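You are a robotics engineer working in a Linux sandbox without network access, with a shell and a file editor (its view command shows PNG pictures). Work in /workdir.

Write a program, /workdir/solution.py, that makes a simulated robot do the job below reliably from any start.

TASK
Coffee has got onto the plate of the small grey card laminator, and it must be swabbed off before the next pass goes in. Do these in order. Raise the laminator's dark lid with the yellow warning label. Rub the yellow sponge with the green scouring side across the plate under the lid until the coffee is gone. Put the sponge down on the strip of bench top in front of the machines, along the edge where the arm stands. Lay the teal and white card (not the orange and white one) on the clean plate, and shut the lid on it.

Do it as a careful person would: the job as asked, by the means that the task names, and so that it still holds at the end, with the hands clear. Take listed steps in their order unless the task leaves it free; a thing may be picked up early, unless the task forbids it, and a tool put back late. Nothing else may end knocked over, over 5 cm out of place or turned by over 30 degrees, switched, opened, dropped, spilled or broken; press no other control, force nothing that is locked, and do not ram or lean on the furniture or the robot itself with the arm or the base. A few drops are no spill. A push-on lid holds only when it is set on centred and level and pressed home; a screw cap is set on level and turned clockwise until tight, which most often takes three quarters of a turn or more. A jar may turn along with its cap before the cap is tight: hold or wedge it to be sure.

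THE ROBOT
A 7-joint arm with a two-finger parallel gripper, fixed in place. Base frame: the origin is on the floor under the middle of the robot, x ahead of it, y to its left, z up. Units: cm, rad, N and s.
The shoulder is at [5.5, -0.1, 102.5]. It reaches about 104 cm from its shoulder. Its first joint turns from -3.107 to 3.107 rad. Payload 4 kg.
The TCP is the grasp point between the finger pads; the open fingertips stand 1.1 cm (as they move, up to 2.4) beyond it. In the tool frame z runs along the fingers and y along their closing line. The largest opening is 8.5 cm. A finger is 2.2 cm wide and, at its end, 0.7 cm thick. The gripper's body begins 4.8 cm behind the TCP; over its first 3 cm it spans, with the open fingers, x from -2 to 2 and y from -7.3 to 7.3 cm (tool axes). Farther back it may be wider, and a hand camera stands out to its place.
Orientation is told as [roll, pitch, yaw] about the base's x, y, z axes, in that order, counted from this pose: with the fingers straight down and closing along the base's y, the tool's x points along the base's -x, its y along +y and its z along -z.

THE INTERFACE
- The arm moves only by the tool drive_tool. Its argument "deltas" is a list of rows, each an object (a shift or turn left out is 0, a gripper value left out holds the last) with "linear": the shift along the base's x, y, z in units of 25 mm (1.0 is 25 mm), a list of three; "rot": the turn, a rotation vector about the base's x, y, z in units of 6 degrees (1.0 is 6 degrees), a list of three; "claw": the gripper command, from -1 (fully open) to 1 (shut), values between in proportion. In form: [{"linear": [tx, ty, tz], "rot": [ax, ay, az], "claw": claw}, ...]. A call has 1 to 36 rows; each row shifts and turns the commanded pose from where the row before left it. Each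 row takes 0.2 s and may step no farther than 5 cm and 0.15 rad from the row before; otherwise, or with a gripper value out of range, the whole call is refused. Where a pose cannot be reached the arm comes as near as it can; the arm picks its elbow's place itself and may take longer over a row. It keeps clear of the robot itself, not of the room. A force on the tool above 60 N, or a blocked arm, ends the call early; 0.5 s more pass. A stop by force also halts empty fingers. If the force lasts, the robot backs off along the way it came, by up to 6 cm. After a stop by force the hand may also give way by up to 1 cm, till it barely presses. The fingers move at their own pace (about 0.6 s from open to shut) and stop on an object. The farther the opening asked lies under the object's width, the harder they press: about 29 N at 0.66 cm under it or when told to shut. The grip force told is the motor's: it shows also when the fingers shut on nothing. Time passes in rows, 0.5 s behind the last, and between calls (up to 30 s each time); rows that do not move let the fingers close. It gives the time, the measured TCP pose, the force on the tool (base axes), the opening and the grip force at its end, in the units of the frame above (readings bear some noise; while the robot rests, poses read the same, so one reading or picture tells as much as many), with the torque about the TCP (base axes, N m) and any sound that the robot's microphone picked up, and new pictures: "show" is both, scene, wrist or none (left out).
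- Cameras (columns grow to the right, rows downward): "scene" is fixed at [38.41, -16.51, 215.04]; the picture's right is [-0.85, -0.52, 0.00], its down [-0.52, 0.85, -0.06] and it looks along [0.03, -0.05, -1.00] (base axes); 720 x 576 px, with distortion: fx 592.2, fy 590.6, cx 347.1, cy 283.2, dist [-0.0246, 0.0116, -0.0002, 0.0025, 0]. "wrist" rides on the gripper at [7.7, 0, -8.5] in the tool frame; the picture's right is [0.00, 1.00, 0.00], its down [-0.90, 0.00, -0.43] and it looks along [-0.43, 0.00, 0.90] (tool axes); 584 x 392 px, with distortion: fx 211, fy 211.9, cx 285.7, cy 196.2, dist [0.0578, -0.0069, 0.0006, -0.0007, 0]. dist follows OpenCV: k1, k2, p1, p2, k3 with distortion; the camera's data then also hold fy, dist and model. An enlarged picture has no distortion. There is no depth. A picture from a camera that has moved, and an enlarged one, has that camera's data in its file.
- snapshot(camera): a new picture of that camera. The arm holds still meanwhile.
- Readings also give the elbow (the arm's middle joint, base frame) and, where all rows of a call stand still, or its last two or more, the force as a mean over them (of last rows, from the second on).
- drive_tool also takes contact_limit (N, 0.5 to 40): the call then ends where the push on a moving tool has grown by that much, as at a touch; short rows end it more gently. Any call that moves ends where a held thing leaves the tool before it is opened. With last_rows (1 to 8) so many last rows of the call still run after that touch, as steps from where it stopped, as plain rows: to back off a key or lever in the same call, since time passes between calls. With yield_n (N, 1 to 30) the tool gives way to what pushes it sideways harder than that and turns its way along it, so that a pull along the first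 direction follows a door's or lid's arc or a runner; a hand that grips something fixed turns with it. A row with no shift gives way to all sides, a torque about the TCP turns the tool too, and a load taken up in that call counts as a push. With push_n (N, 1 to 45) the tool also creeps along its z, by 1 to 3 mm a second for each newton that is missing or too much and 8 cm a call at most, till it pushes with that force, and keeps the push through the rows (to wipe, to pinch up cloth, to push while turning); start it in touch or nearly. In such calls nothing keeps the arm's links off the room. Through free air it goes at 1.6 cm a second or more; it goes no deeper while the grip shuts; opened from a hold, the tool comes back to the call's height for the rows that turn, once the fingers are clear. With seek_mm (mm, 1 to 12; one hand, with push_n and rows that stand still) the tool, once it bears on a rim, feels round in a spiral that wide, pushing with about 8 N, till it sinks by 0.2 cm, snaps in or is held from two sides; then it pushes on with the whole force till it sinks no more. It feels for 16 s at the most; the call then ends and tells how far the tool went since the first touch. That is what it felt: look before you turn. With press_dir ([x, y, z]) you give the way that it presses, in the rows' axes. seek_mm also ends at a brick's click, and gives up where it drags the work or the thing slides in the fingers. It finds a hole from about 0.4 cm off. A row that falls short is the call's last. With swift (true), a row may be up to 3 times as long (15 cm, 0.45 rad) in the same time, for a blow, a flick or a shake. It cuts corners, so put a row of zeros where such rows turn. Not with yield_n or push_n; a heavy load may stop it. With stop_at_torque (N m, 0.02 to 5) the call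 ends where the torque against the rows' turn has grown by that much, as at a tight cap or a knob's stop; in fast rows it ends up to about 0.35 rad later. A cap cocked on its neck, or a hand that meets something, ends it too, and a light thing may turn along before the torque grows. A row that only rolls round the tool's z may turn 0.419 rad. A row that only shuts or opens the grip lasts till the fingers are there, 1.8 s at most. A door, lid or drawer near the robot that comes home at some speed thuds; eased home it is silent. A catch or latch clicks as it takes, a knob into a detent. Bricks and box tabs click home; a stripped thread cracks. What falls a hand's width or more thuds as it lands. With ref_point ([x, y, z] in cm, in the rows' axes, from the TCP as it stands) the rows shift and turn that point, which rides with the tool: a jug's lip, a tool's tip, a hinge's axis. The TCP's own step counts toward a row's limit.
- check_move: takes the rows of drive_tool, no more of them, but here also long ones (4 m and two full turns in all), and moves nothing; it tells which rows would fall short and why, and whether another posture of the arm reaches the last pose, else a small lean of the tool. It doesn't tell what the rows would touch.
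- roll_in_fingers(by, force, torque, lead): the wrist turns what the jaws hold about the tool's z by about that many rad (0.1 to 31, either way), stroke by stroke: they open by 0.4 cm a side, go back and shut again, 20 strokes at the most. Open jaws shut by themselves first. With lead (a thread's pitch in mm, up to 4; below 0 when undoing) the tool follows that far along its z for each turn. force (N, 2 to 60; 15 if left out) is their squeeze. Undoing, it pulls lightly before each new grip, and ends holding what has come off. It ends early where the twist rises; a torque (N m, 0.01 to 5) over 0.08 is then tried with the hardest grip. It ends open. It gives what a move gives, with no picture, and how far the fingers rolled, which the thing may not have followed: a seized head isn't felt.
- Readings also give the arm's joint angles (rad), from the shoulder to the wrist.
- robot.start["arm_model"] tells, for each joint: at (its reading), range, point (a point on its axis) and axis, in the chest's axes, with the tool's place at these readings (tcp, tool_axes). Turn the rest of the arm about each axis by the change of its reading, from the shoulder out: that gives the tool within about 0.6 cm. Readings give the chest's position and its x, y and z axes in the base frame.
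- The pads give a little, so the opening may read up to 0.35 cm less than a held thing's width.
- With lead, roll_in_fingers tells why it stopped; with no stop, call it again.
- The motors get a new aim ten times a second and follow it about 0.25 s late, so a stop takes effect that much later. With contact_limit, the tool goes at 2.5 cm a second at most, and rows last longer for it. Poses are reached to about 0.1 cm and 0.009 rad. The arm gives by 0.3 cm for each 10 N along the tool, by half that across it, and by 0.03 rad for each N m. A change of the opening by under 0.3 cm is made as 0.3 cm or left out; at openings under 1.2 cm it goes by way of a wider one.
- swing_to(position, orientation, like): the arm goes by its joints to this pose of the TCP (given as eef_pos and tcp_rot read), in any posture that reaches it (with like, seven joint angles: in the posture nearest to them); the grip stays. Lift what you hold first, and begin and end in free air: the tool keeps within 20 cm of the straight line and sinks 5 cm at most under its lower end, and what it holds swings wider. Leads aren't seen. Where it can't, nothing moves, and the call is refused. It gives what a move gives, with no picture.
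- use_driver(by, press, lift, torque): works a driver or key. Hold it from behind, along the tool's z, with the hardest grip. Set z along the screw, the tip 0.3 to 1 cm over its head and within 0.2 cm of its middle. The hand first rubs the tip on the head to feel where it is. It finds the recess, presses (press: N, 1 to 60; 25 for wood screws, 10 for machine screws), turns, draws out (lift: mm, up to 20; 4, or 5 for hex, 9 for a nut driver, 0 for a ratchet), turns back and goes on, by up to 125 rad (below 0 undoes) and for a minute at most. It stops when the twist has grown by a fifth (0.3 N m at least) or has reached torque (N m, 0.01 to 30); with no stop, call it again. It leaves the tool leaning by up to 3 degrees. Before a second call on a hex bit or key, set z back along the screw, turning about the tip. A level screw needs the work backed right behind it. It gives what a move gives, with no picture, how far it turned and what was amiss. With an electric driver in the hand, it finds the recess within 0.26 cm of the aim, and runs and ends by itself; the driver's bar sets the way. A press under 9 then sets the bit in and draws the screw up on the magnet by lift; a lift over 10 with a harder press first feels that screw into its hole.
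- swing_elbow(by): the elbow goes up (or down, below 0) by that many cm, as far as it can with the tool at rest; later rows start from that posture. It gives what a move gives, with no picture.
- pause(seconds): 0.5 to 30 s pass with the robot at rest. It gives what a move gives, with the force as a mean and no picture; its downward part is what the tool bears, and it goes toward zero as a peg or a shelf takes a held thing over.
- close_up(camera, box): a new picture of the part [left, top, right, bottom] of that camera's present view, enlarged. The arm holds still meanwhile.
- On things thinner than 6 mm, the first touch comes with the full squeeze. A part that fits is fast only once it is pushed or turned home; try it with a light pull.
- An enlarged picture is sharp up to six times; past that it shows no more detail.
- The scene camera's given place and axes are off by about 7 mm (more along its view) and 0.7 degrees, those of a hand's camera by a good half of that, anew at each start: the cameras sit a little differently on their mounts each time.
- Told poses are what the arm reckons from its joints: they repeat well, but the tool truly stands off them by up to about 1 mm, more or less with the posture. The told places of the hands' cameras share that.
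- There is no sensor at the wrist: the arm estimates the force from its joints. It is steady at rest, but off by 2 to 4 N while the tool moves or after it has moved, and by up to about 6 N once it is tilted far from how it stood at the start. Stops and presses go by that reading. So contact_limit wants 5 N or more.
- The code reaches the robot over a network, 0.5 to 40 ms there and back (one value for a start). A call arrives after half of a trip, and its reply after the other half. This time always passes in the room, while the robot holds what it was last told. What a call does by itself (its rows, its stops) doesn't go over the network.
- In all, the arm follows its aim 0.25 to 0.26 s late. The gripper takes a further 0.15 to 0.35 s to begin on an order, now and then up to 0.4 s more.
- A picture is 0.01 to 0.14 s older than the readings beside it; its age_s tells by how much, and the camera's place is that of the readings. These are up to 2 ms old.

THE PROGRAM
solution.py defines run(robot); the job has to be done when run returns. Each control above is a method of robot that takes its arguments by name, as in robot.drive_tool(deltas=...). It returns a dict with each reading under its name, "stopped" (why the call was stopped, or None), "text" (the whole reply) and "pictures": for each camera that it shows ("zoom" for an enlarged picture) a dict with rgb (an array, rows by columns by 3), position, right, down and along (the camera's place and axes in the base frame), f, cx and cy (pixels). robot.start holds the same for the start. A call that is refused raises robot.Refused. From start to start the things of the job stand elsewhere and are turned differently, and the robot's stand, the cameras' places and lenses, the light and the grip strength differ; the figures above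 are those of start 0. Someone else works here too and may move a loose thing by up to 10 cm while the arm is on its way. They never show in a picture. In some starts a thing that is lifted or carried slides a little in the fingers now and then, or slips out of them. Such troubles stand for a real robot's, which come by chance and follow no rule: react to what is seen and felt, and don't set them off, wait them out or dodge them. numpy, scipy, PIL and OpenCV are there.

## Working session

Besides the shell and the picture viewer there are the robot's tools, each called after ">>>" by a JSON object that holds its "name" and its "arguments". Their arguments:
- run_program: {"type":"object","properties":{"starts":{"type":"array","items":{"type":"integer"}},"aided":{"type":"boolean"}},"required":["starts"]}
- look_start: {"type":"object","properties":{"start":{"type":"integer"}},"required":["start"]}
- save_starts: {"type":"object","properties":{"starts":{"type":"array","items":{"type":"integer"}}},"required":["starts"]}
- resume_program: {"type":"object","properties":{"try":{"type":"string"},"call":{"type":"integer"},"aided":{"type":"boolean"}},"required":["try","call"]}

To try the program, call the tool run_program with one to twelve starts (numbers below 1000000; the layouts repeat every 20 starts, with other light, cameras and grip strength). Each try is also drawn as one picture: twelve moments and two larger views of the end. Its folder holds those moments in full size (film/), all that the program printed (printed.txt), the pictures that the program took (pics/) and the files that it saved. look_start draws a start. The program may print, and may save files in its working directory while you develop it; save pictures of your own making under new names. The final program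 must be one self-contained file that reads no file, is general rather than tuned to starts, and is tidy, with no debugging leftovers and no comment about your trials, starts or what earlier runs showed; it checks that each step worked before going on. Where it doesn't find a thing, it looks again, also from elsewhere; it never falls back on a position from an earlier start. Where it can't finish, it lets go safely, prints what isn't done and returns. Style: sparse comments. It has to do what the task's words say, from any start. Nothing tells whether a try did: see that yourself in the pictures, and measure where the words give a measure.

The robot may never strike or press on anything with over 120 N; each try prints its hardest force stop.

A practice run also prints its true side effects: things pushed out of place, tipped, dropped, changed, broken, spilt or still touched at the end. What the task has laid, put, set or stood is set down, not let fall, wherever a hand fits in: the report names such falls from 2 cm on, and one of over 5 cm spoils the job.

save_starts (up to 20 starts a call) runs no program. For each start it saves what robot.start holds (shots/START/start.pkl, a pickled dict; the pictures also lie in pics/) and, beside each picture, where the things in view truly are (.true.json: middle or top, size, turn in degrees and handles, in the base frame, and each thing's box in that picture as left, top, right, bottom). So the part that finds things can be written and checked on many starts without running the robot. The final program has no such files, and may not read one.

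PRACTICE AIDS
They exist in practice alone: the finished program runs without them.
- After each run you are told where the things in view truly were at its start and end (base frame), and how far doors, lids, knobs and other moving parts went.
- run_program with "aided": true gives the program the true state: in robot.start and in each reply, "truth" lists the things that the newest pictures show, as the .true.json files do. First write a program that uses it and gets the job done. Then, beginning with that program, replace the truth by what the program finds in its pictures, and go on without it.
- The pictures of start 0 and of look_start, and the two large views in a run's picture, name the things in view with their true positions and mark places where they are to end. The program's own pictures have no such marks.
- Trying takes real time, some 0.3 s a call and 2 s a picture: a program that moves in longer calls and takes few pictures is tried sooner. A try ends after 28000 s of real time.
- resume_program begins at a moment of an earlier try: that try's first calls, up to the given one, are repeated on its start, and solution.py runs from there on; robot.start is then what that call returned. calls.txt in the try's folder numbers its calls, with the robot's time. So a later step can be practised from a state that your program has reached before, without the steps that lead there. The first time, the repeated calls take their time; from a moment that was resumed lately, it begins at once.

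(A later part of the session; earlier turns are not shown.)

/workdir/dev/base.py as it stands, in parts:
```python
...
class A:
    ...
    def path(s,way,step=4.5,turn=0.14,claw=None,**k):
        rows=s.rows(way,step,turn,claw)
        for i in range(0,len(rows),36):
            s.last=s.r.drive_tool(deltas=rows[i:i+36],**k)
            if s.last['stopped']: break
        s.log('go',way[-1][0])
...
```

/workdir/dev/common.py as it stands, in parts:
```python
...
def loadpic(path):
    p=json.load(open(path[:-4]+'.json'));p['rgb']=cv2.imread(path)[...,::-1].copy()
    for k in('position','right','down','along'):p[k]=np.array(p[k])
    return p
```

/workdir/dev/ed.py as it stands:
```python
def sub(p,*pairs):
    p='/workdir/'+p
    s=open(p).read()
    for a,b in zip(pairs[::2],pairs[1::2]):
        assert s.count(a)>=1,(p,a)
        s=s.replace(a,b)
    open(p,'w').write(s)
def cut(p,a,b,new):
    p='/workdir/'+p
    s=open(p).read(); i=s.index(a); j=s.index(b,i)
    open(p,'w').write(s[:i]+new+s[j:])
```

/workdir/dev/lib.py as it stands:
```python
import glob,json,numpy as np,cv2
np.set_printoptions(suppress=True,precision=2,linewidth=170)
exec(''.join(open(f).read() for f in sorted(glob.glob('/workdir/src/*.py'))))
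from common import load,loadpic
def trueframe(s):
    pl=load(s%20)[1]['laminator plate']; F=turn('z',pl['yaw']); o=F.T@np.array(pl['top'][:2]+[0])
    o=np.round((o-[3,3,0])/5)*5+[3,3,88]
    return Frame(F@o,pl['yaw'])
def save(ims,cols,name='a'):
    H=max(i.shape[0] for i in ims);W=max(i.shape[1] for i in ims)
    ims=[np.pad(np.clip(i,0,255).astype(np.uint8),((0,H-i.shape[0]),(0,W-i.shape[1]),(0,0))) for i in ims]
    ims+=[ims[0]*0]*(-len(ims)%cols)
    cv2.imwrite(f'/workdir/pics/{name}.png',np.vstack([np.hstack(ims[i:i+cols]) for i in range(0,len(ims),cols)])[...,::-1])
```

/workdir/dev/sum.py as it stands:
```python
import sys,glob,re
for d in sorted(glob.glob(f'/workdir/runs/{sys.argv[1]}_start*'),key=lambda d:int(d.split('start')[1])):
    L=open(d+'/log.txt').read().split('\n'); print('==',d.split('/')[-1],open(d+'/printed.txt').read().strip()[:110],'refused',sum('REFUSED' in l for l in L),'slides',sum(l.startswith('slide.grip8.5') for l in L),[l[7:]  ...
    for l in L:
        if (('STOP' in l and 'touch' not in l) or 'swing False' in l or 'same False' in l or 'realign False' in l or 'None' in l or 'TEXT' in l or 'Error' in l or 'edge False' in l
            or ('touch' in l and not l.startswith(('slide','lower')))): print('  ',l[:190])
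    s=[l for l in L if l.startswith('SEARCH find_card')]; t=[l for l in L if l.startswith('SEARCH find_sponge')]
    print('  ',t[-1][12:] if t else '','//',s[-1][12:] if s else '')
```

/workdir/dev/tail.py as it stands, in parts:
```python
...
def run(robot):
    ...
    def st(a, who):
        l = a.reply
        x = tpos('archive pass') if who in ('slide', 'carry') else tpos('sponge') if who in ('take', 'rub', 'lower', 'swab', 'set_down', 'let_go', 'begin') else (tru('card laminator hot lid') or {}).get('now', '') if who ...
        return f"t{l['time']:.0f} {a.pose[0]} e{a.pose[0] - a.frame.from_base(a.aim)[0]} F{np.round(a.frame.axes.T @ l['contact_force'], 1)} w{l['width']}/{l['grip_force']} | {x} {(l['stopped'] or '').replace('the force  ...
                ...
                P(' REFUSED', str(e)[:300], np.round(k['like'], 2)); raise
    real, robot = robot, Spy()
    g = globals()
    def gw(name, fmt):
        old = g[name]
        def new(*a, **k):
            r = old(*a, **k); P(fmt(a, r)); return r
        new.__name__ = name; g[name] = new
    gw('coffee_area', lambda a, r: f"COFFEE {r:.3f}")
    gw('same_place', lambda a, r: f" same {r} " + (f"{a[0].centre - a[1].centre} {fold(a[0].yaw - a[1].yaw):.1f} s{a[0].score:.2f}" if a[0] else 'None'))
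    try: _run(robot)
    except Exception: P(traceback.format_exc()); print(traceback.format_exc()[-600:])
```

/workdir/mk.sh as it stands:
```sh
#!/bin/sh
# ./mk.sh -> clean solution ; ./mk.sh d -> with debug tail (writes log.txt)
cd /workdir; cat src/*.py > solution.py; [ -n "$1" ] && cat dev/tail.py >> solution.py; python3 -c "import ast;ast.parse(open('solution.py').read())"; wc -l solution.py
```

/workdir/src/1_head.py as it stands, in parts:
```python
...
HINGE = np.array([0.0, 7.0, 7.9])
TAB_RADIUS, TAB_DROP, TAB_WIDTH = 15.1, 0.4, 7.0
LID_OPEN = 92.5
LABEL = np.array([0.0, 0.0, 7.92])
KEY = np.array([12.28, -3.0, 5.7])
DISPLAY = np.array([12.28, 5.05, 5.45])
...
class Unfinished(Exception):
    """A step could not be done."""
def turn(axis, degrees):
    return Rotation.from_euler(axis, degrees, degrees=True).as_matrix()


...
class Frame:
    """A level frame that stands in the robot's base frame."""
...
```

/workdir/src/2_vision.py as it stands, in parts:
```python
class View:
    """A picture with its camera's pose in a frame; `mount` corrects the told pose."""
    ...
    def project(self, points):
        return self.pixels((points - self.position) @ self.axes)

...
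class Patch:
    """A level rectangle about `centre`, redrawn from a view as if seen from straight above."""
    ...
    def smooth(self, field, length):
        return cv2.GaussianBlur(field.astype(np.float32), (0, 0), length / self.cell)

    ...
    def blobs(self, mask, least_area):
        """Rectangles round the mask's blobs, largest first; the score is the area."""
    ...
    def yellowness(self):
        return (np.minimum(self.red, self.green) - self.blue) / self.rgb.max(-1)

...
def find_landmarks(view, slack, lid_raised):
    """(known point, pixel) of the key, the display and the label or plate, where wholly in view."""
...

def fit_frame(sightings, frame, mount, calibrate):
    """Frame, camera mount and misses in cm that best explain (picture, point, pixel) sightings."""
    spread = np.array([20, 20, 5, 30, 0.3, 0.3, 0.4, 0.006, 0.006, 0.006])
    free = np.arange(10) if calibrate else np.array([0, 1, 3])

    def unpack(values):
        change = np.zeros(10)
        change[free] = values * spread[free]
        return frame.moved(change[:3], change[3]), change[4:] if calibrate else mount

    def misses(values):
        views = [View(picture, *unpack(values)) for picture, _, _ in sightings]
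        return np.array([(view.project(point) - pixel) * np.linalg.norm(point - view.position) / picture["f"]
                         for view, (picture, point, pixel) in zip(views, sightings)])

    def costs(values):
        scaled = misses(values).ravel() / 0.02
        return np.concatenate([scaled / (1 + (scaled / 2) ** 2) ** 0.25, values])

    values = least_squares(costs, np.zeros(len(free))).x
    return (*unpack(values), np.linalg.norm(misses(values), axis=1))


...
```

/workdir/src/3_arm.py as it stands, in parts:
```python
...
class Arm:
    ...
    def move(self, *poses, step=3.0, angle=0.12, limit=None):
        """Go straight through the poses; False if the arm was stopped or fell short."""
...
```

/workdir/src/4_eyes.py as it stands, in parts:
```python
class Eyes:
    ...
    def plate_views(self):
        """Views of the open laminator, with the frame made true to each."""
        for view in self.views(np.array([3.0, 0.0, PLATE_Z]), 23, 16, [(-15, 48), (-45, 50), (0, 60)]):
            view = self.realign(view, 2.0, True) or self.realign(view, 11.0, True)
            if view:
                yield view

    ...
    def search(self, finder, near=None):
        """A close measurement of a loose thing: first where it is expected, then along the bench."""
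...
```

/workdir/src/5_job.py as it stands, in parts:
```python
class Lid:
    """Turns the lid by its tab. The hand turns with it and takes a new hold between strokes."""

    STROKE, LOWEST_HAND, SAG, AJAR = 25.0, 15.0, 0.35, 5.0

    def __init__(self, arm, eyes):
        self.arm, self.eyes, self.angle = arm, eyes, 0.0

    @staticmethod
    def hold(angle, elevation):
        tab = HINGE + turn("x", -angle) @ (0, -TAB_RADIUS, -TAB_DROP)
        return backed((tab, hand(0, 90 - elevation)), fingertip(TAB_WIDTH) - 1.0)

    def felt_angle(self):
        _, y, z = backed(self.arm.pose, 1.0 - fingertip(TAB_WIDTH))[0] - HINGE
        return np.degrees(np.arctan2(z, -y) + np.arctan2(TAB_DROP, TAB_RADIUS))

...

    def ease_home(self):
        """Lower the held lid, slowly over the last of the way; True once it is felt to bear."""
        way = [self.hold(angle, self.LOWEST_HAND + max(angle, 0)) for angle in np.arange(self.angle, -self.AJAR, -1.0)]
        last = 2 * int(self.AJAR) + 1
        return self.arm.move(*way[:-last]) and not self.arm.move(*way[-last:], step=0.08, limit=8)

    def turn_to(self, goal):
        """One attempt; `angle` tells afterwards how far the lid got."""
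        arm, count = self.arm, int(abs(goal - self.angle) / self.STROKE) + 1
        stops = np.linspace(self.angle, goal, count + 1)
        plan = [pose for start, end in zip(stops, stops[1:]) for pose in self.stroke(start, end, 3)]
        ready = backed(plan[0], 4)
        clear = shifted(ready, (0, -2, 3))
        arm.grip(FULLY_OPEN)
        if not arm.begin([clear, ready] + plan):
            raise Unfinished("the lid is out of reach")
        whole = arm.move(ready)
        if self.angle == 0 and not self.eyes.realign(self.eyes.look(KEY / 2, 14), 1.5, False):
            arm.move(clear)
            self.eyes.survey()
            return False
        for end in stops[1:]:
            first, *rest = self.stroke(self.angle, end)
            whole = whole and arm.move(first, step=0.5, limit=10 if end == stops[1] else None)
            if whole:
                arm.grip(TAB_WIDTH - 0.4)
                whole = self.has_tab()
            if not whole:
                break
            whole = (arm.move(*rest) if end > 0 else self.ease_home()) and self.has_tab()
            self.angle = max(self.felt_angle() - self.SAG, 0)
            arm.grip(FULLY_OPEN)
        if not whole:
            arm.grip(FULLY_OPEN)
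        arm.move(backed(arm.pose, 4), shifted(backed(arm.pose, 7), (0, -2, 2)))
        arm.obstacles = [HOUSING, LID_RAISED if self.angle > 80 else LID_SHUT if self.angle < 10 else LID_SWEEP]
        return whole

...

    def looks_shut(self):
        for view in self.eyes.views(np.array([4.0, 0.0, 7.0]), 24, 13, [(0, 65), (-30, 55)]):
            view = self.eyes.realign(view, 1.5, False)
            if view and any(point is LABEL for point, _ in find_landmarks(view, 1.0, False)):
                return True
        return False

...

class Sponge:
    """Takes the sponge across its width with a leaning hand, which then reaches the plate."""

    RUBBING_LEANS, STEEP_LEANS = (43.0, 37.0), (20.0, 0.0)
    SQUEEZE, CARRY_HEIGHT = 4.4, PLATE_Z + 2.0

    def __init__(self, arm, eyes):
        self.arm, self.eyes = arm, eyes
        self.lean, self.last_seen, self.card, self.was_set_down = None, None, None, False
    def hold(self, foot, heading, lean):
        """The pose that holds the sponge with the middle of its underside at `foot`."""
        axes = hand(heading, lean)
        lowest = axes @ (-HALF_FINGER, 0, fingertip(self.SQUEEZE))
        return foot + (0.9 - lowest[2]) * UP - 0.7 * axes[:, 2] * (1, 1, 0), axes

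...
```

```bash
cd /workdir && python3 dev/sum.py 018; echo; grep SURVEY runs/018*/log.txt | cut -c1-200; tail -42 runs/018_start12/log.txt | cut -c1-220 | head -32; echo; tail -14 runs/018_start4/log.txt | cut -c1-220
```

```text
== 018_start2 The job is done. refused 0 slides 2 ['0.000']
   ease_home.move STOP t310 [ 0.06 -8.65  7.66] e[0.06 0.01 0.01] F[ 2.5 -1.1 -0.3] w6.99/18.9 |  stopped in row 13: touch; the commanded pose now lies on the row's line, as far along as the to
   sponge [-29.42 -25.31   3.2 ] -0.0 s0.65 | [-29.21 -25.46   1.59] 0.0 t91.2 // card [ 0.05 -0.04  5.58] 0.4 s0.93 | [ 0.03 -0.1   5.49] 0.1 t0
== 018_start3 The job is done. refused 0 slides 3 ['0.000']
    same False [2.12 4.68 0.  ] 5.3 s0.58
   ease_home.move STOP t308 [ 0.01 -8.52  7.09] e[0.01 0.11 0.08] F[ 3.7 -2.   7.3] w6.99/19.2 |  stopped in row 8: touch; the commanded pose now lies on the row's line, as far along as the too
   sponge [-16.91 -25.81   3.2 ] -58.9 s0.92 | [-16.93 -25.78   1.5 ] 0.0 t91.2 // card [ 0.13 -0.14  5.58] 0.8 s0.97 | [ 0.1  -0.15  5.4 ] 1.4 t0
== 018_start4 The job is done. refused 0 slides 2 ['0.000']
   ease_home.move STOP t292 [ 0.05 -8.61  6.98] e[0.05 0.01 0.08] F[-3.9 -0.5  3.8] w7.0/21.6 |  stopped in row 8: touch; the commanded pose now lies on the row's line, as far along as the tool
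   sponge [-14.09 -25.72   3.2 ] -59.3 s0.92 | [-14.06 -25.74   1.61] 0.0 t91.2 // card [ 0.03 -0.04  5.58] 1.0 s0.94 | [ 0.03 -0.01  5.51] 1.3 t0
== 018_start12 Stopped, as the laminator's place could not be measured. Not done: shut the lid, see that the sponge still lie refused 4 slides 3 ['0.000']
    swing False [-22.94 -34.03  18.82] q[-0.88 -0.17  0.04  1.98 -0.23  1.13  0.62] dq0.38 
   ease_home.move STOP t344 [-0.02 -8.71  7.52] e[-0.02 -0.06  0.01] F[-5.1 -0.   2.9] w6.99/26.1 |  stopped in row 28: touch; the commanded pose now lies on the row's line, as far along as the
    realign False [ 63.04 -43.09  88.34] -90.35 | [-0.09 -0.04  5.16] 0.4 t
    realign False [ 63.04 -43.09  88.34] -90.35 | [-0.09 -0.04  5.16] 0.4 t
    realign False [ 63.04 -43.09  88.34] -90.35 | [-0.09 -0.04  5.16] 0.4 t
   sponge [-13.77 -25.85   3.2 ] -58.6 s0.93 | [-13.93 -25.83   1.26] 0.0 t91.2 // card [-0.01  0.17  5.58] -0.0 s0.96 | [-0.29  0.06  5.16] 0.4 t0
== 018_start13 The job is done. refused 0 slides 2 ['0.000']
   ease_home.move STOP t351 [ 0.07 -8.71  7.61] e[ 0.07 -0.05  0.  ] F[ 0.3 -0.8  1.9] w7.0/16.7 |  stopped in row 12: touch; the commanded pose now lies on the row's line, as far along as the 
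   sponge [-14.08 -25.72   3.2 ] -60.1 s0.92 | [-14.09 -25.61   1.68] 0.0 t91.2 // card [-0.02  0.05  5.58] 0.0 s0.96 | [-0.07 -0.05  5.58] 0.1 t0
== 018_start19 The job is done. refused 0 slides 5 ['0.000']
    swing False [ -1.45 -18.21  17.13] q[-1.8   0.3   0.11  1.84 -1.15  0.7   0.16] dq1.26 the held thing left the tool; the commanded pose is now the measured one
   ease_home.move STOP t476 [ 0.03 -8.65  7.59] e[0.03 0.01 0.  ] F[ 0.9 -2.3  1.1] w7.0/17.7 |  stopped in row 13: touch; the commanded pose now lies on the row's line, as far along as the too
   sponge [-21.63 -25.65   3.2 ] -58.7 s0.93 | [-21.64 -25.58   1.5 ] 0.0 t91.2 // card [-0.05  0.03  5.58] 0.0 s0.96 | [-0.    0.01  5.4 ] 0.3 t0

runs/018_start12/log.txt:SURVEY [ 63.04 -43.09  88.34] -90.35 mount [ 0.27 -0.43  0.04  0.21  0.06  0.15] scene [-1.05  1.73 -0.34] | [-0.09 -0.04  5.16] 0.4 t
runs/018_start13/log.txt:SURVEY [ 24.79 -71.39  87.92] 224.87 mount [-0.09  0.13 -0.06 -0.05  0.13  0.31] scene [ 0.32 -0.27  0.08] | [-0.    0.02  5.58] 0.1 t
runs/018_start19/log.txt:SURVEY [ 17.69 -71.4   88.1 ] 224.73 mount [-0.18 -0.25  0.21 -0.05  0.22  0.45] scene [-1.65 -2.29 -0.1 ] | [-0.    0.01  5.4 ] 0.3 t
runs/018_start2/log.txt:SURVEY [ 17.7  -78.45  88.01] 224.93 mount [-0.    0.14 -0.64 -0.37  0.02  0.1 ] scene [-2.88 -0.85 -0.01] | [0.03 0.04 5.49] 0.1 t
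runs/018_start3/log.txt:SURVEY [ 21.18 -74.92  88.1 ] 224.73 mount [-0.03 -0.08  0.71 -0.5   0.04  0.47] scene [-0.87 -0.62 -0.1 ] | [-0.03  0.    5.4 ] 0.3 t
runs/018_start4/log.txt:SURVEY [ 21.23 -74.98  87.99] 224.74 mount [ 0.23  0.21 -0.45 -0.37 -0.52  0.08] scene [ 1.39 -1.15  0.01] | [-0.04 -0.08  5.51] 0.3 t
turn_to.grip8.5 t322 [-0.   -4.45 18.58] e[-0.   -0.09 -0.03] F[ 0.4 -1.3  0.3] w8.53/0.1 | 49.3  
turn_to.move t324 [ 0.02 -4.38 18.66] e[ 0.02 -0.03 -0.06] F[ 1.5 -0.2 -0.2] w8.53/0.0 | 49.3  
turn_to.grip6.6 t325 [-0.   -4.37 18.67] e[-0.   -0.02 -0.05] F[ 0.8 -1.1  0.1] w6.99/26.0 | 49.3  
turn_to.move t328 [-0.01 -7.66 13.62] e[-0.01 -0.04  0.05] F[-6.4 -1.8  1.4] w6.99/26.2 | 27.5  
turn_to.grip8.5 t331 [-0.06 -7.67 13.62] e[-0.06 -0.05  0.05] F[ 0.9 -0.9  1.2] w8.53/0.0 | 27.4  
turn_to.move t332 [ 0.06 -7.54 13.71] e[ 0.06 -0.   -0.01] F[ 1.4 -1.1  2.5] w8.53/0.1 | 27.4  
turn_to.grip6.6 t334 [ 0.02 -7.52 13.66] e[ 0.02  0.02 -0.06] F[-1.4 -2.1  0.1] w6.99/26.5 | 27.2  
ease_home.move t338 [-0.01 -8.65  9.41] e[-0.01 -0.07 -0.08] F[-4.3 -0.6  1.4] w6.99/26.2 |   
ease_home.move STOP t344 [-0.02 -8.71  7.52] e[-0.02 -0.06  0.01] F[-5.1 -0.   2.9] w6.99/26.1 |  stopped in row 28: touch; the commanded pose now lies on the row's line, as far along as the tool go 
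turn_to.grip8.5 t345 [ 0.12 -8.65  7.63] e[0.12 0.   0.12] F[ 1.4 -0.7  1.2] w8.53/0.1 | 4.4  
turn_to.move t346 [  0.17 -17.45  11.65] e[ 0.06 -0.05  0.17] F[ 0.1 -0.1  1.7] w8.53/0.1 | 4.4  
 swing True [  3.98 -15.16  10.31] q[-1.28  0.7   0.01  1.68 -1.46  1.07  2.29] dq0.01 
 realign False [ 63.04 -43.09  88.34] -90.35 | [-0.09 -0.04  5.16] 0.4 t
  via [ -4.21 -13.33  27.03]
 swing True [ -3.14 -12.39  12.85] q[-0.85  0.34  0.02  2.06 -2.16  0.35  2.38] dq0.02 
 realign False [ 63.04 -43.09  88.34] -90.35 | [-0.09 -0.04  5.16] 0.4 t
turn_to.grip8.5 t355 [ -3.16 -12.38  12.9 ] e[-0.    0.02 -0.  ] F[-0.1 -0.7  0.2] w8.53/0.0 | 4.4  
  via [ -1.86 -15.06  28.55]
 swing True [ -0.02 -14.54  11.62] q[-1.28  0.71  0.02  1.85 -1.67  1.21  2.54] dq0.02 
turn_to.move t360 [  0.03 -12.52   8.69] e[ 0.03 -0.    0.  ] F[ 0.5 -2.2  1.4] w8.53/0.2 | 4.4  
 realign False [ 63.04 -43.09  88.34] -90.35 | [-0.09 -0.04  5.16] 0.4 t
turn_to.move t362 [  0.03 -14.57  11.74] e[ 0.03 -0.05  0.05] F[ 1.5 -0.6 -0.3] w8.53/0.1 | 4.4  
 swing True [ -2.44 -15.89  18.75] q[-0.96  0.19  0.04  1.96 -1.16  0.47  1.5 ] dq0.04 
 swing True [-6.91 -4.28 14.3 ] q[-0.33  0.51 -0.02  1.56 -2.17 -0.78  1.6 ] dq0.02 
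 swing True [ -0.75 -10.    14.28] q[-0.82  0.39 -0.    1.71 -0.51  0.37  0.69] dq0.02 
  via [  4.77 -13.15  26.89]
 swing True [  6.1  -12.63  12.1 ] q[-1.2   0.7  -0.01  1.36 -1.04  1.06  1.82] dq0.01 
 swing True [  4.99 -15.27   9.51] q[-1.31  0.76 -0.01  1.67 -1.5   1.11  2.35] dq0.01 
 swing True [ -2.43 -15.92  18.79] q[-0.93  0.18  0.06  1.97 -1.16  0.45  1.48] dq0.06 
 swing True [-6.91 -4.36 14.18] q[-0.33  0.51 -0.01  1.55 -2.18 -0.78  1.6 ] dq0.01 
 swing True [ -0.83 -10.03  14.36] q[-0.8   0.38  0.02  1.71 -0.52  0.38  0.7 ] dq0.02 
  via [  4.82 -13.12  26.89]

turn_to.grip8.5 t275 [-0.07 -7.65 13.56] e[-0.07 -0.03  0.01] F[-4.6  0.   1.3] w8.52/0.1 | 25.4  
turn_to.move t276 [ 0.01 -7.59 13.54] e[ 0.01  0.   -0.05] F[-3.7 -0.2  1. ] w8.52/0.1 | 25.4  
turn_to.grip6.6 t278 [ 0.02 -7.59 13.5 ] e[ 0.02 -0.   -0.09] F[-5.4 -1.5  0.8] w7.0/21.1 | 25.3  
ease_home.move t282 [ 0.03 -8.58  9.29] e[ 0.03  0.02 -0.06] F[-1.3  2.   2.2] w7.0/21.3 |   
ease_home.move STOP t292 [ 0.05 -8.61  6.98] e[0.05 0.01 0.08] F[-3.9 -0.5  3.8] w7.0/21.6 |  stopped in row 8: touch; the commanded pose now lies on the row's line, as far along as the tool got 
turn_to.grip8.5 t293 [ 0.04 -8.62  6.96] e[0.04 0.   0.06] F[-5.3 -0.5  2.4] w8.52/0.1 | 0.6  
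turn_to.move t294 [ -0.   -17.43  10.79] e[-0.06 -0.04  0.05] F[-5.8 -0.5  2. ] w8.52/0.0 | 0.6  
 swing True [  4.02 -15.18  10.29] q[-1.93  0.74  0.02  1.62 -1.54  0.99  2.25] dq0.02 
 realign True [ 21.23 -74.98  87.99] 224.74 | [-0.04 -0.08  5.51] 0.3 t
 swing True [-17.27 -34.13  13.55] q[-1.56 -0.02  0.09  2.09 -0.32  0.71  0.72] dq0.09 
 edge True [ -0.09 -31.11   0.  ] -0.17
SEARCH find_sponge [-14.09 -25.72   3.2 ] -59.3 s0.92 | [-14.06 -25.74   1.61] 0.0 t91.2
  via [ -8.41 -26.58  27.97]
 swing True [ -8.41 -26.58  27.97] q[-1.52 -0.02  0.13  1.77 -0.32  0.72  0.71] dq0.04 
```

```bash
cd /workdir && cat > dev/lidlog.py <<'EOF'
import sys,glob,re,numpy as np
for d in sorted(glob.glob(f'/workdir/runs/{sys.argv[1]}_start*')):
    L=open(d+'/log.txt').read().split('\n')
    dz=float(re.search(r'SURVEY \[([^\]]*)\]',' '.join(L)).group(1).split()[2])-88
    out=[]
    for l in L:
        if l.startswith('turn_to.grip'):
            p=np.array(re.search(r'\[([^\]]*)\]',l).group(1).split(),float)
            try: t=float(l.split('|')[1].split()[0])
            except: continue
            y,z=p[1]-7,p[2]+dz-7.9
            if abs(np.hypot(y,z)-15.5)>0.8 or abs(p[0])>.3: continue
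            out.append(('g' if '6.6' in l[:16] else 'r')+f"{t:.1f}({np.degrees(np.arctan2(z,-y))+1.5-t:+.1f})")
    print(d[-11:],f'dz{dz:+.2f}',' '.join(out))
EOF
python3 dev/lidlog.py 018; python3 dev/lidlog.py 017; grep -n 'turn_to\|ease' runs/018_start4/log.txt | cut -c1-130 | tail -24
```

```text
018_start12 dz+0.34 g-0.0(+1.5) r23.3(+1.6) g23.2(+0.1) r46.7(+0.1) g46.9(-1.7) r70.6(-1.8) g70.8(-3.1) r93.9(-3.2) g94.0(-3.9) r71.6(-4.1) g71.7(-3.9) r49.3(-3.9) g49.3(-3.5) r27.4(-3.5) g27.2(-2.9) r4.4(-2.6)
018_start13 dz-0.08 g-0.0(+0.4) r22.6(+0.6) g22.6(-0.8) r46.4(-0.7) g46.3(-2.1) r69.8(-1.9) g69.9(-3.3) r93.6(-3.0) g93.4(-3.5) r70.6(-3.7) g70.5(-3.1) r47.7(-3.0) g47.6(-2.6) r24.9(-2.5) g24.8(-2.1) r-0.0(-2.0) r-0.0(-2.0) g-0.0(+0.2) r-0.0(-0.0)
018_start19 dz+0.10 g-0.0(+1.0) r22.3(+1.3) g22.3(-0.1) r46.2(-0.0) g46.2(-1.3) r69.4(-1.2) g69.5(-2.7) r93.1(-2.4) g92.9(-2.9) r69.9(-2.8) g69.9(-2.6) r47.4(-2.3) g47.4(-1.9) r24.6(-1.7) g24.4(-1.2) r-0.0(-1.3) r-0.0(-1.2) g-0.0(+0.8) r-0.0(+0.7)
/018_start2 dz+0.01 g-0.0(+0.6) r22.9(+1.0) g22.9(-0.7) r46.3(-0.4) g46.3(-1.9) r69.9(-1.6) g69.9(-3.3) r94.1(-3.4) g94.1(-3.5) r71.1(-3.7) g71.1(-2.9) r48.1(-2.9) g48.1(-2.3) r25.0(-1.9) g24.8(-1.4) r-0.0(-1.5) r-0.0(-1.4) g-0.0(+0.8) r-0.0(+0.6)
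/018_start3 dz+0.10 g-0.0(+1.0) r22.8(+1.4) g22.7(-0.0) r45.7(+0.6) g45.7(-0.9) r68.6(-0.3) g68.7(-2.0) r92.5(-2.0) g92.6(-2.4) r70.2(-2.6) g70.3(-2.2) r47.3(-2.1) g47.2(-1.5) r24.5(-1.4) g24.6(-1.2) r-0.0(-1.4)
/018_start4 dz-0.01 g-0.0(+0.4) r23.0(+0.7) g23.0(-0.8) r46.3(-0.5) g46.3(-2.2) r69.8(-2.0) g69.8(-3.4) r93.8(-3.3) g93.8(-4.0) r71.0(-4.1) g71.0(-3.7) r48.2(-3.5) g48.1(-3.2) r25.4(-2.8) g25.3(-2.8) r0.6(-2.6)
017_start12 dz+0.39 g-0.0(+2.0) r23.1(+2.2) g23.1(+0.9) r46.5(+1.0) g46.6(-0.5) r69.8(-0.3) g70.2(-1.7) r93.5(-1.9) g93.6(-2.2) r70.9(-2.2) g71.0(-1.7) r48.3(-2.0) g48.3(-1.6) r25.9(-1.8) g25.8(-1.0) r-0.0(-1.2) r-0.0(-1.1) g-0.0(+1.9) r-0.0(+1.8)
017_start14 dz-0.06 g-0.0(+0.8) r22.8(+0.6) g22.8(-0.4) r46.5(-0.1) g46.5(-1.5) r70.1(-1.1) g70.1(-2.6) r93.9(-2.4) g93.9(-2.4) r70.5(-2.4) g70.5(-2.0) r47.3(-1.9) g47.3(-1.3) r24.0(-1.1) g23.9(-0.5) r-0.0(-0.9)
017_start15 dz+0.07 g-0.0(+0.6) r23.1(+0.9) g23.1(-1.0) r47.6(-1.0) g47.6(-2.6) r71.3(-2.3) g71.3(-3.9) r95.0(-3.3) g94.9(-3.8) r72.0(-4.0) g72.0(-3.3) r48.9(-3.5) g48.9(-2.6) r25.8(-2.6) g25.6(-1.7) r-0.0(-1.8) r-0.0(-1.8) g-0.0(+0.8) r-0.0(+0.8)
017_start16 dz+0.00 g-0.0(+0.6) r22.9(+0.9) g22.8(-0.1) r45.8(+0.7) g45.8(-1.0) r69.6(-0.5) g69.6(-1.9) r93.2(-1.3) g93.2(-2.2) r70.4(-2.4) g70.4(-1.8) r47.3(-2.0) g47.1(-1.2) r24.5(-1.5) g24.4(-0.8) r-0.0(-1.2) r-0.0(-1.2) g-0.0(+0.3) r-0.0(+0.2)
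017_start17 dz-0.05 g-0.0(+0.6) r21.8(+2.0) g21.7(-0.4) r46.1(+0.3) g46.0(-1.6) r70.3(-1.2) g70.3(-2.8) r94.2(-2.6) g94.2(-3.1) r70.8(-2.9) g70.8(-2.7) r47.8(-2.5) g47.8(-2.1) r24.8(-2.0) g24.6(-1.2) r-0.0(-1.1)
017_start18 dz+0.09 g-0.0(+1.1) r23.3(+1.1) g23.2(-0.2) r46.8(-0.2) g46.8(-1.5) r70.5(-1.1) g70.7(-2.5) r94.4(-2.4) g94.4(-2.9) r71.4(-3.3) g71.5(-2.4) r48.1(-2.4) g48.0(-1.6) r24.8(-1.6) g24.6(-1.1) r-0.0(-1.1) r-0.0(-1.0) g-0.0(+0.8) r-0.0(+0.4)
26:turn_to.grip6.6 t64 [-0.    0.45 21.92] e[-0.   -0.06 -0.02] F[-3.6 -1.6  1.8] w7.0/21.2 | 69.8  
27:turn_to.move t67 [-0.05  6.66 23.35] e[-0.05 -0.16 -0.02] F[-2.5 -2.   3.7] w7.0/21.6 | 93.5  
28:turn_to.grip8.5 t68 [-0.05  6.73 23.35] e[-0.05 -0.08 -0.02] F[-4.4 -0.3  1.5] w8.52/0.1 | 93.8  
29:turn_to.move t69 [-0.11 -0.75 29.66] e[-0.07 -0.06 -0.11] F[-1.8 -1.3  2.8] w8.52/0.1 | 93.8  
119:turn_to.grip8.5 t248 [ -0.36 -12.48  12.3 ] e[-0.03 -0.04 -0.01] F[-3.2 -1.4  2.4] w8.52/0.1 | 93.8  
121:turn_to.move t252 [ 0.    3.45 25.83] e[0.   0.05 0.01] F[-4.4 -1.   1.5] w8.52/0.1 | 93.8  
122:turn_to.move t254 [-0.03  6.53 23.33] e[-0.03 -0.03 -0.03] F[-2.3 -0.4  0.9] w8.52/0.1 | 93.8  
123:turn_to.grip6.6 t256 [-0.05  6.54 23.32] e[-0.05 -0.01 -0.04] F[-2.2 -0.4  1.4] w7.0/21.5 | 93.8  
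124:turn_to.move t259 [-0.01  0.59 21.96] e[-0.01  0.01 -0.01] F[-8.9  0.5  2.9] w7.0/21.5 | 71.0  
125:turn_to.grip8.5 t260 [-0.03  0.57 21.97] e[-0.03 -0.01  0.  ] F[-5.7  0.2  2.7] w8.52/0.1 | 71.0  
126:turn_to.move t262 [ 0.02  0.58 22.08] e[ 0.02 -0.02 -0.06] F[-3.3 -1.1  1.9] w8.52/0.0 | 71.0  
127:turn_to.grip6.6 t264 [-0.02  0.6  22.13] e[-0.02 -0.   -0.01] F[-3.5 -1.5  2.5] w7.0/21.4 | 71.0  
128:turn_to.move t266 [ 0.   -4.44 18.56] e[ 0.   -0.06 -0.03] F[-6.8 -0.3  2.9] w7.0/21.4 | 48.2  
129:turn_to.grip8.5 t268 [-0.02 -4.35 18.58] e[-0.02  0.03 -0.01] F[-7.6 -0.1  2.8] w8.52/0.1 | 48.2  
130:turn_to.move t269 [ 0.03 -4.34 18.59] e[ 0.03  0.05 -0.09] F[-4.1 -1.   0.5] w8.52/0.0 | 48.2  
131:turn_to.grip6.6 t271 [ 0.01 -4.32 18.61] e[ 0.01  0.07 -0.07] F[-2.5 -0.9  1.1] w7.0/22.1 | 48.1  
132:turn_to.move t274 [ 0.02 -7.58 13.45] e[ 0.02  0.05 -0.1 ] F[-2.4  3.   1.9] w7.0/22.0 | 25.5  
133:turn_to.grip8.5 t275 [-0.07 -7.65 13.56] e[-0.07 -0.03  0.01] F[-4.6  0.   1.3] w8.52/0.1 | 25.4  
134:turn_to.move t276 [ 0.01 -7.59 13.54] e[ 0.01  0.   -0.05] F[-3.7 -0.2  1. ] w8.52/0.1 | 25.4  
135:turn_to.grip6.6 t278 [ 0.02 -7.59 13.5 ] e[ 0.02 -0.   -0.09] F[-5.4 -1.5  0.8] w7.0/21.1 | 25.3  
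136:ease_home.move t282 [ 0.03 -8.58  9.29] e[ 0.03  0.02 -0.06] F[-1.3  2.   2.2] w7.0/21.3 |   
137:ease_home.move STOP t292 [ 0.05 -8.61  6.98] e[0.05 0.01 0.08] F[-3.9 -0.5  3.8] w7.0/21.6 |  stopped in row 8: touch; the com
138:turn_to.grip8.5 t293 [ 0.04 -8.62  6.96] e[0.04 0.   0.06] F[-5.3 -0.5  2.4] w8.52/0.1 | 0.6  
139:turn_to.move t294 [ -0.   -17.43  10.79] e[-0.06 -0.04  0.05] F[-5.8 -0.5  2. ] w8.52/0.0 | 0.6  
```

```bash
cd /workdir && cat dev/common.py; ls runs/018_start4/pics | tail -12; tail -8 runs/018_start4/calls.txt | cut -c1-150; grep -n close_up runs/018_start12/calls.txt | tail -22 | cut -c1-120
```

```text
import pickle,json,numpy as np,cv2
def load(s):
    d=pickle.load(open(f'/workdir/shots/{s}/start.pkl','rb'))
    T={}
    for c in ('scene','wrist'):
        for t in json.load(open(f'/workdir/shots/{s}/pics/000_{c}.true.json'))['things']:
            T[t['name']]=t
    return d,T
def project(p,X):
    X=np.asarray(X,float)-np.asarray(p['position'])
    z=X@np.asarray(p['along']);x=X@np.asarray(p['right'])/z;y=X@np.asarray(p['down'])/z
    k=p.get('dist')
    if k is not None:
        r=x*x+y*y;g=1+k[0]*r+k[1]*r*r+k[4]*r**3
        x,y=x*g+2*k[2]*x*y+k[3]*(r+2*x*x),y*g+k[2]*(r+2*y*y)+2*k[3]*x*y
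    return np.stack([p['f']*x+p['cx'],p.get('fy',p['f'])*y+p['cy']],-1)
def ortho(p,o,u,v,z,ur,vr,res):
    a=np.arange(ur[0],ur[1],res);b=np.arange(vr[1],vr[0],-res)
    A,B=np.meshgrid(a,b)
    X=np.stack([o[0]+A*u[0]+B*v[0],o[1]+A*u[1]+B*v[1],A*0+z],-1)
    m=project(p,X).astype(np.float32)
    return cv2.remap(p['rgb'],m[...,0],m[...,1],cv2.INTER_CUBIC)
def loadpic(path):
    p=json.load(open(path[:-4]+'.json'));p['rgb']=cv2.imread(path)[...,::-1].copy()
    for k in('position','right','down','along'):p[k]=np.array(p[k])
    return p
127_zoom.json
127_zoom.png
132_zoom.json
132_zoom.png
144_zoom.json
144_zoom.png
169_zoom.json
169_zoom.png
198_zoom.json
198_zoom.png
201_zoom.json
201_zoom.png
162 294.2 s drive_tool
163 295.9 s swing_to
164 296.9 s pause
165 296.9 s close_up
166 302.1 s swing_to
167 303.1 s pause
168 303.1 s close_up
169 304.8 s swing_to
128:128 232.2 s close_up
133:133 238.8 s close_up
143:143 253.8 s close_up
165:165 302.3 s close_up
189:189 348.7 s close_up
193:193 354.0 s close_up
199:199 361.6 s close_up
203:203 367.6 s close_up
206:206 373.1 s close_up
209:209 379.9 s close_up
213:213 386.5 s close_up
216:216 390.1 s close_up
220:220 395.8 s close_up
223:223 401.2 s close_up
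226:226 408.0 s close_up
230:230 414.5 s close_up
233:233 418.4 s close_up
237:237 424.1 s close_up
240:240 429.6 s close_up
243:243 436.3 s close_up
247:247 443.0 s close_up
250:250 446.6 s close_up
```

```bash
cd /workdir && cat > /tmp/e4.py <<'EOF'
import sys; sys.path.insert(0,'/workdir/dev')
from ed import *
sub('src/2_vision.py','''def fit_frame(''','''def lid_angle(view):
    """How far a nearly shut lid stands open, by where its label shows; None if it does not show."""
    patch = Patch(view, LABEL + (0, 3, 0), 6, 6, 0.04)
    labels = patch.blobs(patch.smooth(patch.yellowness(), 0.04) > 0.25, 4)
    if not labels:
        return None
    angles = np.arange(-3.0, 25.0, 0.1)
    places = HINGE + turn("x", -angles[:, None]) @ (LABEL - HINGE)
    return angles[np.linalg.norm(view.project(places) - view.project(labels[0].centre), axis=1).argmin()]


def fit_frame(''')
EOF
python3 /tmp/e4.py; cd dev; cat > t9.py <<'EOF'
from lib import *
import re,sys
for d in sorted(glob.glob('/workdir/runs/01[678]_start*')):
    L=open(d+'/log.txt').read()
    m=re.search(r'SURVEY \[([^\]]*)\] (\S+) mount \[([^\]]*)\]',L)
    mount=np.array(m.group(3).split(),float)/[1,1,1,57,57,57]
    F0=Frame(np.array(m.group(1).split(),float),float(m.group(2)))
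    m=re.findall(r'realign \w+ \[([^\]]*)\] (\S+)',L)[-1]
    F=Frame(np.array(m[0].split(),float),float(m[1]))
    out=[]
    for f in sorted(glob.glob(d+'/pics/*_zoom.png')):
        p=loadpic(f); v=View(p,F,mount,8.5)
        if abs(v.position[1]+19)<3 and -1<v.position[0]<6 and v.position[2]>17 and v.axes[1,2]>0.5 and not any(pt is not LABEL and pt is not KEY and pt is not DISPLAY for pt,_ in find_landmarks(v,1.5,True)):
            a=lid_angle(v); out.append(f"{f[-12:-9]}@{v.position[0]:.0f}:{a if a is None else round(a,1)}")
    print(d[-11:],' '.join(out))
EOF
python3 t9.py
```

```text
/016_start1 020@5:-0.3 026@-0:-0.6 199@4:-0.9
016_start10 022@5:-0.1 028@0:-0.3 261@4:0.0
016_start11 022@5:0.0 028@-0:-0.4 218@4:-0.2
/016_start5 022@5:0.0 028@0:-0.4
/016_start6 022@5:0.1 028@0:-0.2 197@4:-0.5
/016_start7 022@5:0.0 027@0:-0.2 199@4:0.0
/016_start8 021@5:-0.1 026@-0:-0.1 192@4:0.1
/016_start9 022@5:0.0 027@-0:-0.5
017_start12 021@5:1.1 026@0:0.3 232@0:-1.1 241@4:-0.2
017_start14 021@5:-0.2 026@-0:-0.2 201@4:0.0
017_start15 022@5:0.0 027@0:-0.2 215@0:-0.3 224@4:-0.1
017_start16 022@5:0.6 028@0:0.5 211@0:0.3 220@4:0.6
017_start17 020@5:0.2 026@0:-0.4 168@3:None 263@4:-0.1
017_start18 022@5:0.0 027@0:-0.1 193@3:None 289@0:-0.4 298@4:-0.4
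018_start12 020@5:0.0 026@0:-0.4 227@4:2.9 238@0:2.6 256@5:3.3 274@5:3.0 292@5:3.0
018_start13 022@5:0.0 027@-0:-0.2 220@-0:-0.5 229@4:-0.1
018_start19 020@5:0.5 026@-0:0.3 210@3:None 307@-0:-0.1 315@4:0.3
/018_start2 020@5:-0.3 026@-0:-0.2 199@-0:-0.6 208@4:-0.7
/018_start3 022@5:-0.1 027@-0:-0.8 211@4:-0.3
/018_start4 022@5:-0.1 027@0:-0.2 198@4:0.3
```

```bash
cd /workdir && cat > /tmp/e5.py <<'EOF'
import sys; sys.path.insert(0,'/workdir/dev')
from ed import *
sub('src/5_job.py','STROKE, LOWEST_HAND, SAG, AJAR = 25.0, 15.0, 0.35, 5.0','STROKE, LOWEST_HAND, AJAR = 25.0, 15.0, 4.0',
'max(self.felt_angle() - self.SAG, 0)','max(self.felt_angle(), 0)',
'if self.angle == 0 and not self.eyes.realign','if self.angle == 0 < goal and not self.eyes.realign')
cut('src/5_job.py','    def ease_home(','    def turn_to(','''    def ease_home(self):
        """Lower the held lid, bit by bit at the end; True once it bears, so that the hand lags behind."""
        def lowering(start, end, step):
            return [self.hold(angle, self.LOWEST_HAND + max(angle, 0)) for angle in np.arange(start, end, -step)]

        moving = self.arm.move(*lowering(self.angle, self.AJAR, 1.0))
        for pose in lowering(min(self.angle, self.AJAR / 2), -self.AJAR, 0.6):
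            moving = moving and self.arm.move(pose, step=0.08)
            if moving and self.arm.pose[0][2] > pose[0][2] + 0.2:
                return True
        return False

''')
cut('src/5_job.py','    def looks_shut(','class Sponge','''    def seen_angle(self):
        views = self.eyes.views(np.array([4.0, 0.0, 7.0]), 24, 13, [(0, 65), (-30, 55)])
        return next((angle for angle in map(lid_angle, views) if angle is not None), None)

    def shut(self):
        for _ in range(4):
            bears = self.turn_to(0.0)
            seen = self.seen_angle() if self.angle < 20 else None
            if seen is not None:
                if bears and seen < 2.0:
                    return
                self.angle = max(seen, 0)
            elif self.angle > 80:
                any(self.eyes.plate_views())
        raise Unfinished("the lid would not shut")


''')
sub('src/1_head.py','LID_OPEN = 92.5','LID_OPEN = 93.0')
sub('dev/tail.py',"if who == 'turn_to'","if who in ('turn_to', 'ease_home')","    gw('coffee_area'","    gw('lid_angle', lambda a, r: f'LID {r}')\n    gw('coffee_area'")
EOF
python3 /tmp/e5.py; ./mk.sh d; grep -h 'LOAD\|begin.move' runs/018*/log.txt | cut -c1-130
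```

```text
1259 solution.py
  via [-22.   -25.82  12.77] LOAD
  via [-14.64 -22.22  12.75] LOAD
  via [ -7.35 -18.62  12.7 ] LOAD
begin.move t154 [-13.73 -26.11  10.69] e[ 0.15 -0.09 -0.04] F[ 0.9 -1.1  0.4] w4.35/4.0 | [-13.93 -25.73   8.06] 0.0 t98.3  
  via [ -1.24 -17.94  18.85] LOAD
  via [ -1.86 -15.    18.42] LOAD
  via [ -2.59 -12.02  17.92] LOAD
begin.move t99 [-48.69 -25.76  10.77] e[ 0.02 -0.04 -0.04] F[ 0.6  2.8 -0.3] w4.59/4.5 | [-48.24 -25.47   8.58] 0.0 t98.2  
  via [-36.47 -23.26  12.7 ] LOAD
  via [-24.27 -20.56  12.69] LOAD
  via [-12.11 -17.85  12.67] LOAD
begin.move t167 [-13.76 -26.18  10.77] e[ 0.02 -0.12  0.04] F[2.  1.1 0. ] w4.55/4.8 | [-14.16 -25.54   8.68] 0.0 t98.4  
  via [ -0.61 -17.74  18.58] LOAD
  via [ -1.38 -14.82  18.27] LOAD
  via [ -2.21 -11.91  17.86] LOAD
begin.move t102 [-28.83 -25.53  10.74] e[-0.06  0.07 -0.06] F[ 0.5  0.6 -0.1] w4.52/4.3 | [-29.3  -25.59   8.3 ] 0.0 t98.2  
  via [-22.15 -22.94  12.72] LOAD
  via [-14.8  -20.33  12.68] LOAD
  via [ -7.38 -17.66  12.69] LOAD
begin.move t170 [-21.32 -26.26  10.57] e[-0.05 -0.23 -0.16] F[-0.1 -1.7  1.4] w4.52/4.7 | [-21.66 -25.69   8.4 ] 0.0 t98.3  
  via [ -1.89 -15.82  18.12] LOAD
  via [ -2.16 -13.54  16.81] LOAD
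  via [ -2.61 -11.18  15.66] LOAD
  via [ -1.43 -17.65  18.62] LOAD
  via [ -1.96 -14.74  18.26] LOAD
  via [ -2.46 -11.74  17.73] LOAD
begin.move t93 [ -0.04 -15.05  10.71] e[-0.04 -0.07 -0.01] F[-1.3 -0.4 -0.6] w4.55/4.7 | [ -0.09 -14.39   8.59] 0.0 t98.3  
begin.move t124 [-28.67 -25.55  10.54] e[-0.15 -0.05 -0.18] F[ 0.1 -1.3  0.8] w4.55/4.2 | [-29.35 -25.6    8.39] 0.0 t98.2  
  via [ -1.73 -17.77  18.59] LOAD
  via [ -2.13 -14.84  18.3 ] LOAD
  via [ -2.65 -11.92  17.83] LOAD
  via [-17.31 -23.08  12.74] LOAD
  via [-11.48 -20.38  12.71] LOAD
  via [ -5.75 -17.65  12.69] LOAD
begin.move t131 [-16.75 -26.24  10.58] e[-0.07 -0.2  -0.14] F[-0.2 -1.8  2.7] w4.39/5.1 | [-17.07 -25.5    8.3 ] 0.0 t98.2  
  via [ -0.72 -17.65  18.58] LOAD
  via [ -1.5  -14.71  18.15] LOAD
  via [ -2.24 -11.75  17.8 ] LOAD
  via [-15.12 -22.69  12.73] LOAD
  via [-10.09 -20.12  12.7 ] LOAD
  via [ -5.01 -17.57  12.69] LOAD
begin.move t130 [-13.8  -26.25  10.57] e[-0.04 -0.22 -0.16] F[-4.8  0.4  0.6] w4.51/5.1 | [-14.2  -25.6    8.41] 0.0 t98.3  
  via [ -1.57 -17.72  18.65] LOAD
  via [ -2.08 -14.81  18.22] LOAD
  via [ -2.54 -11.92  17.87] LOAD
```

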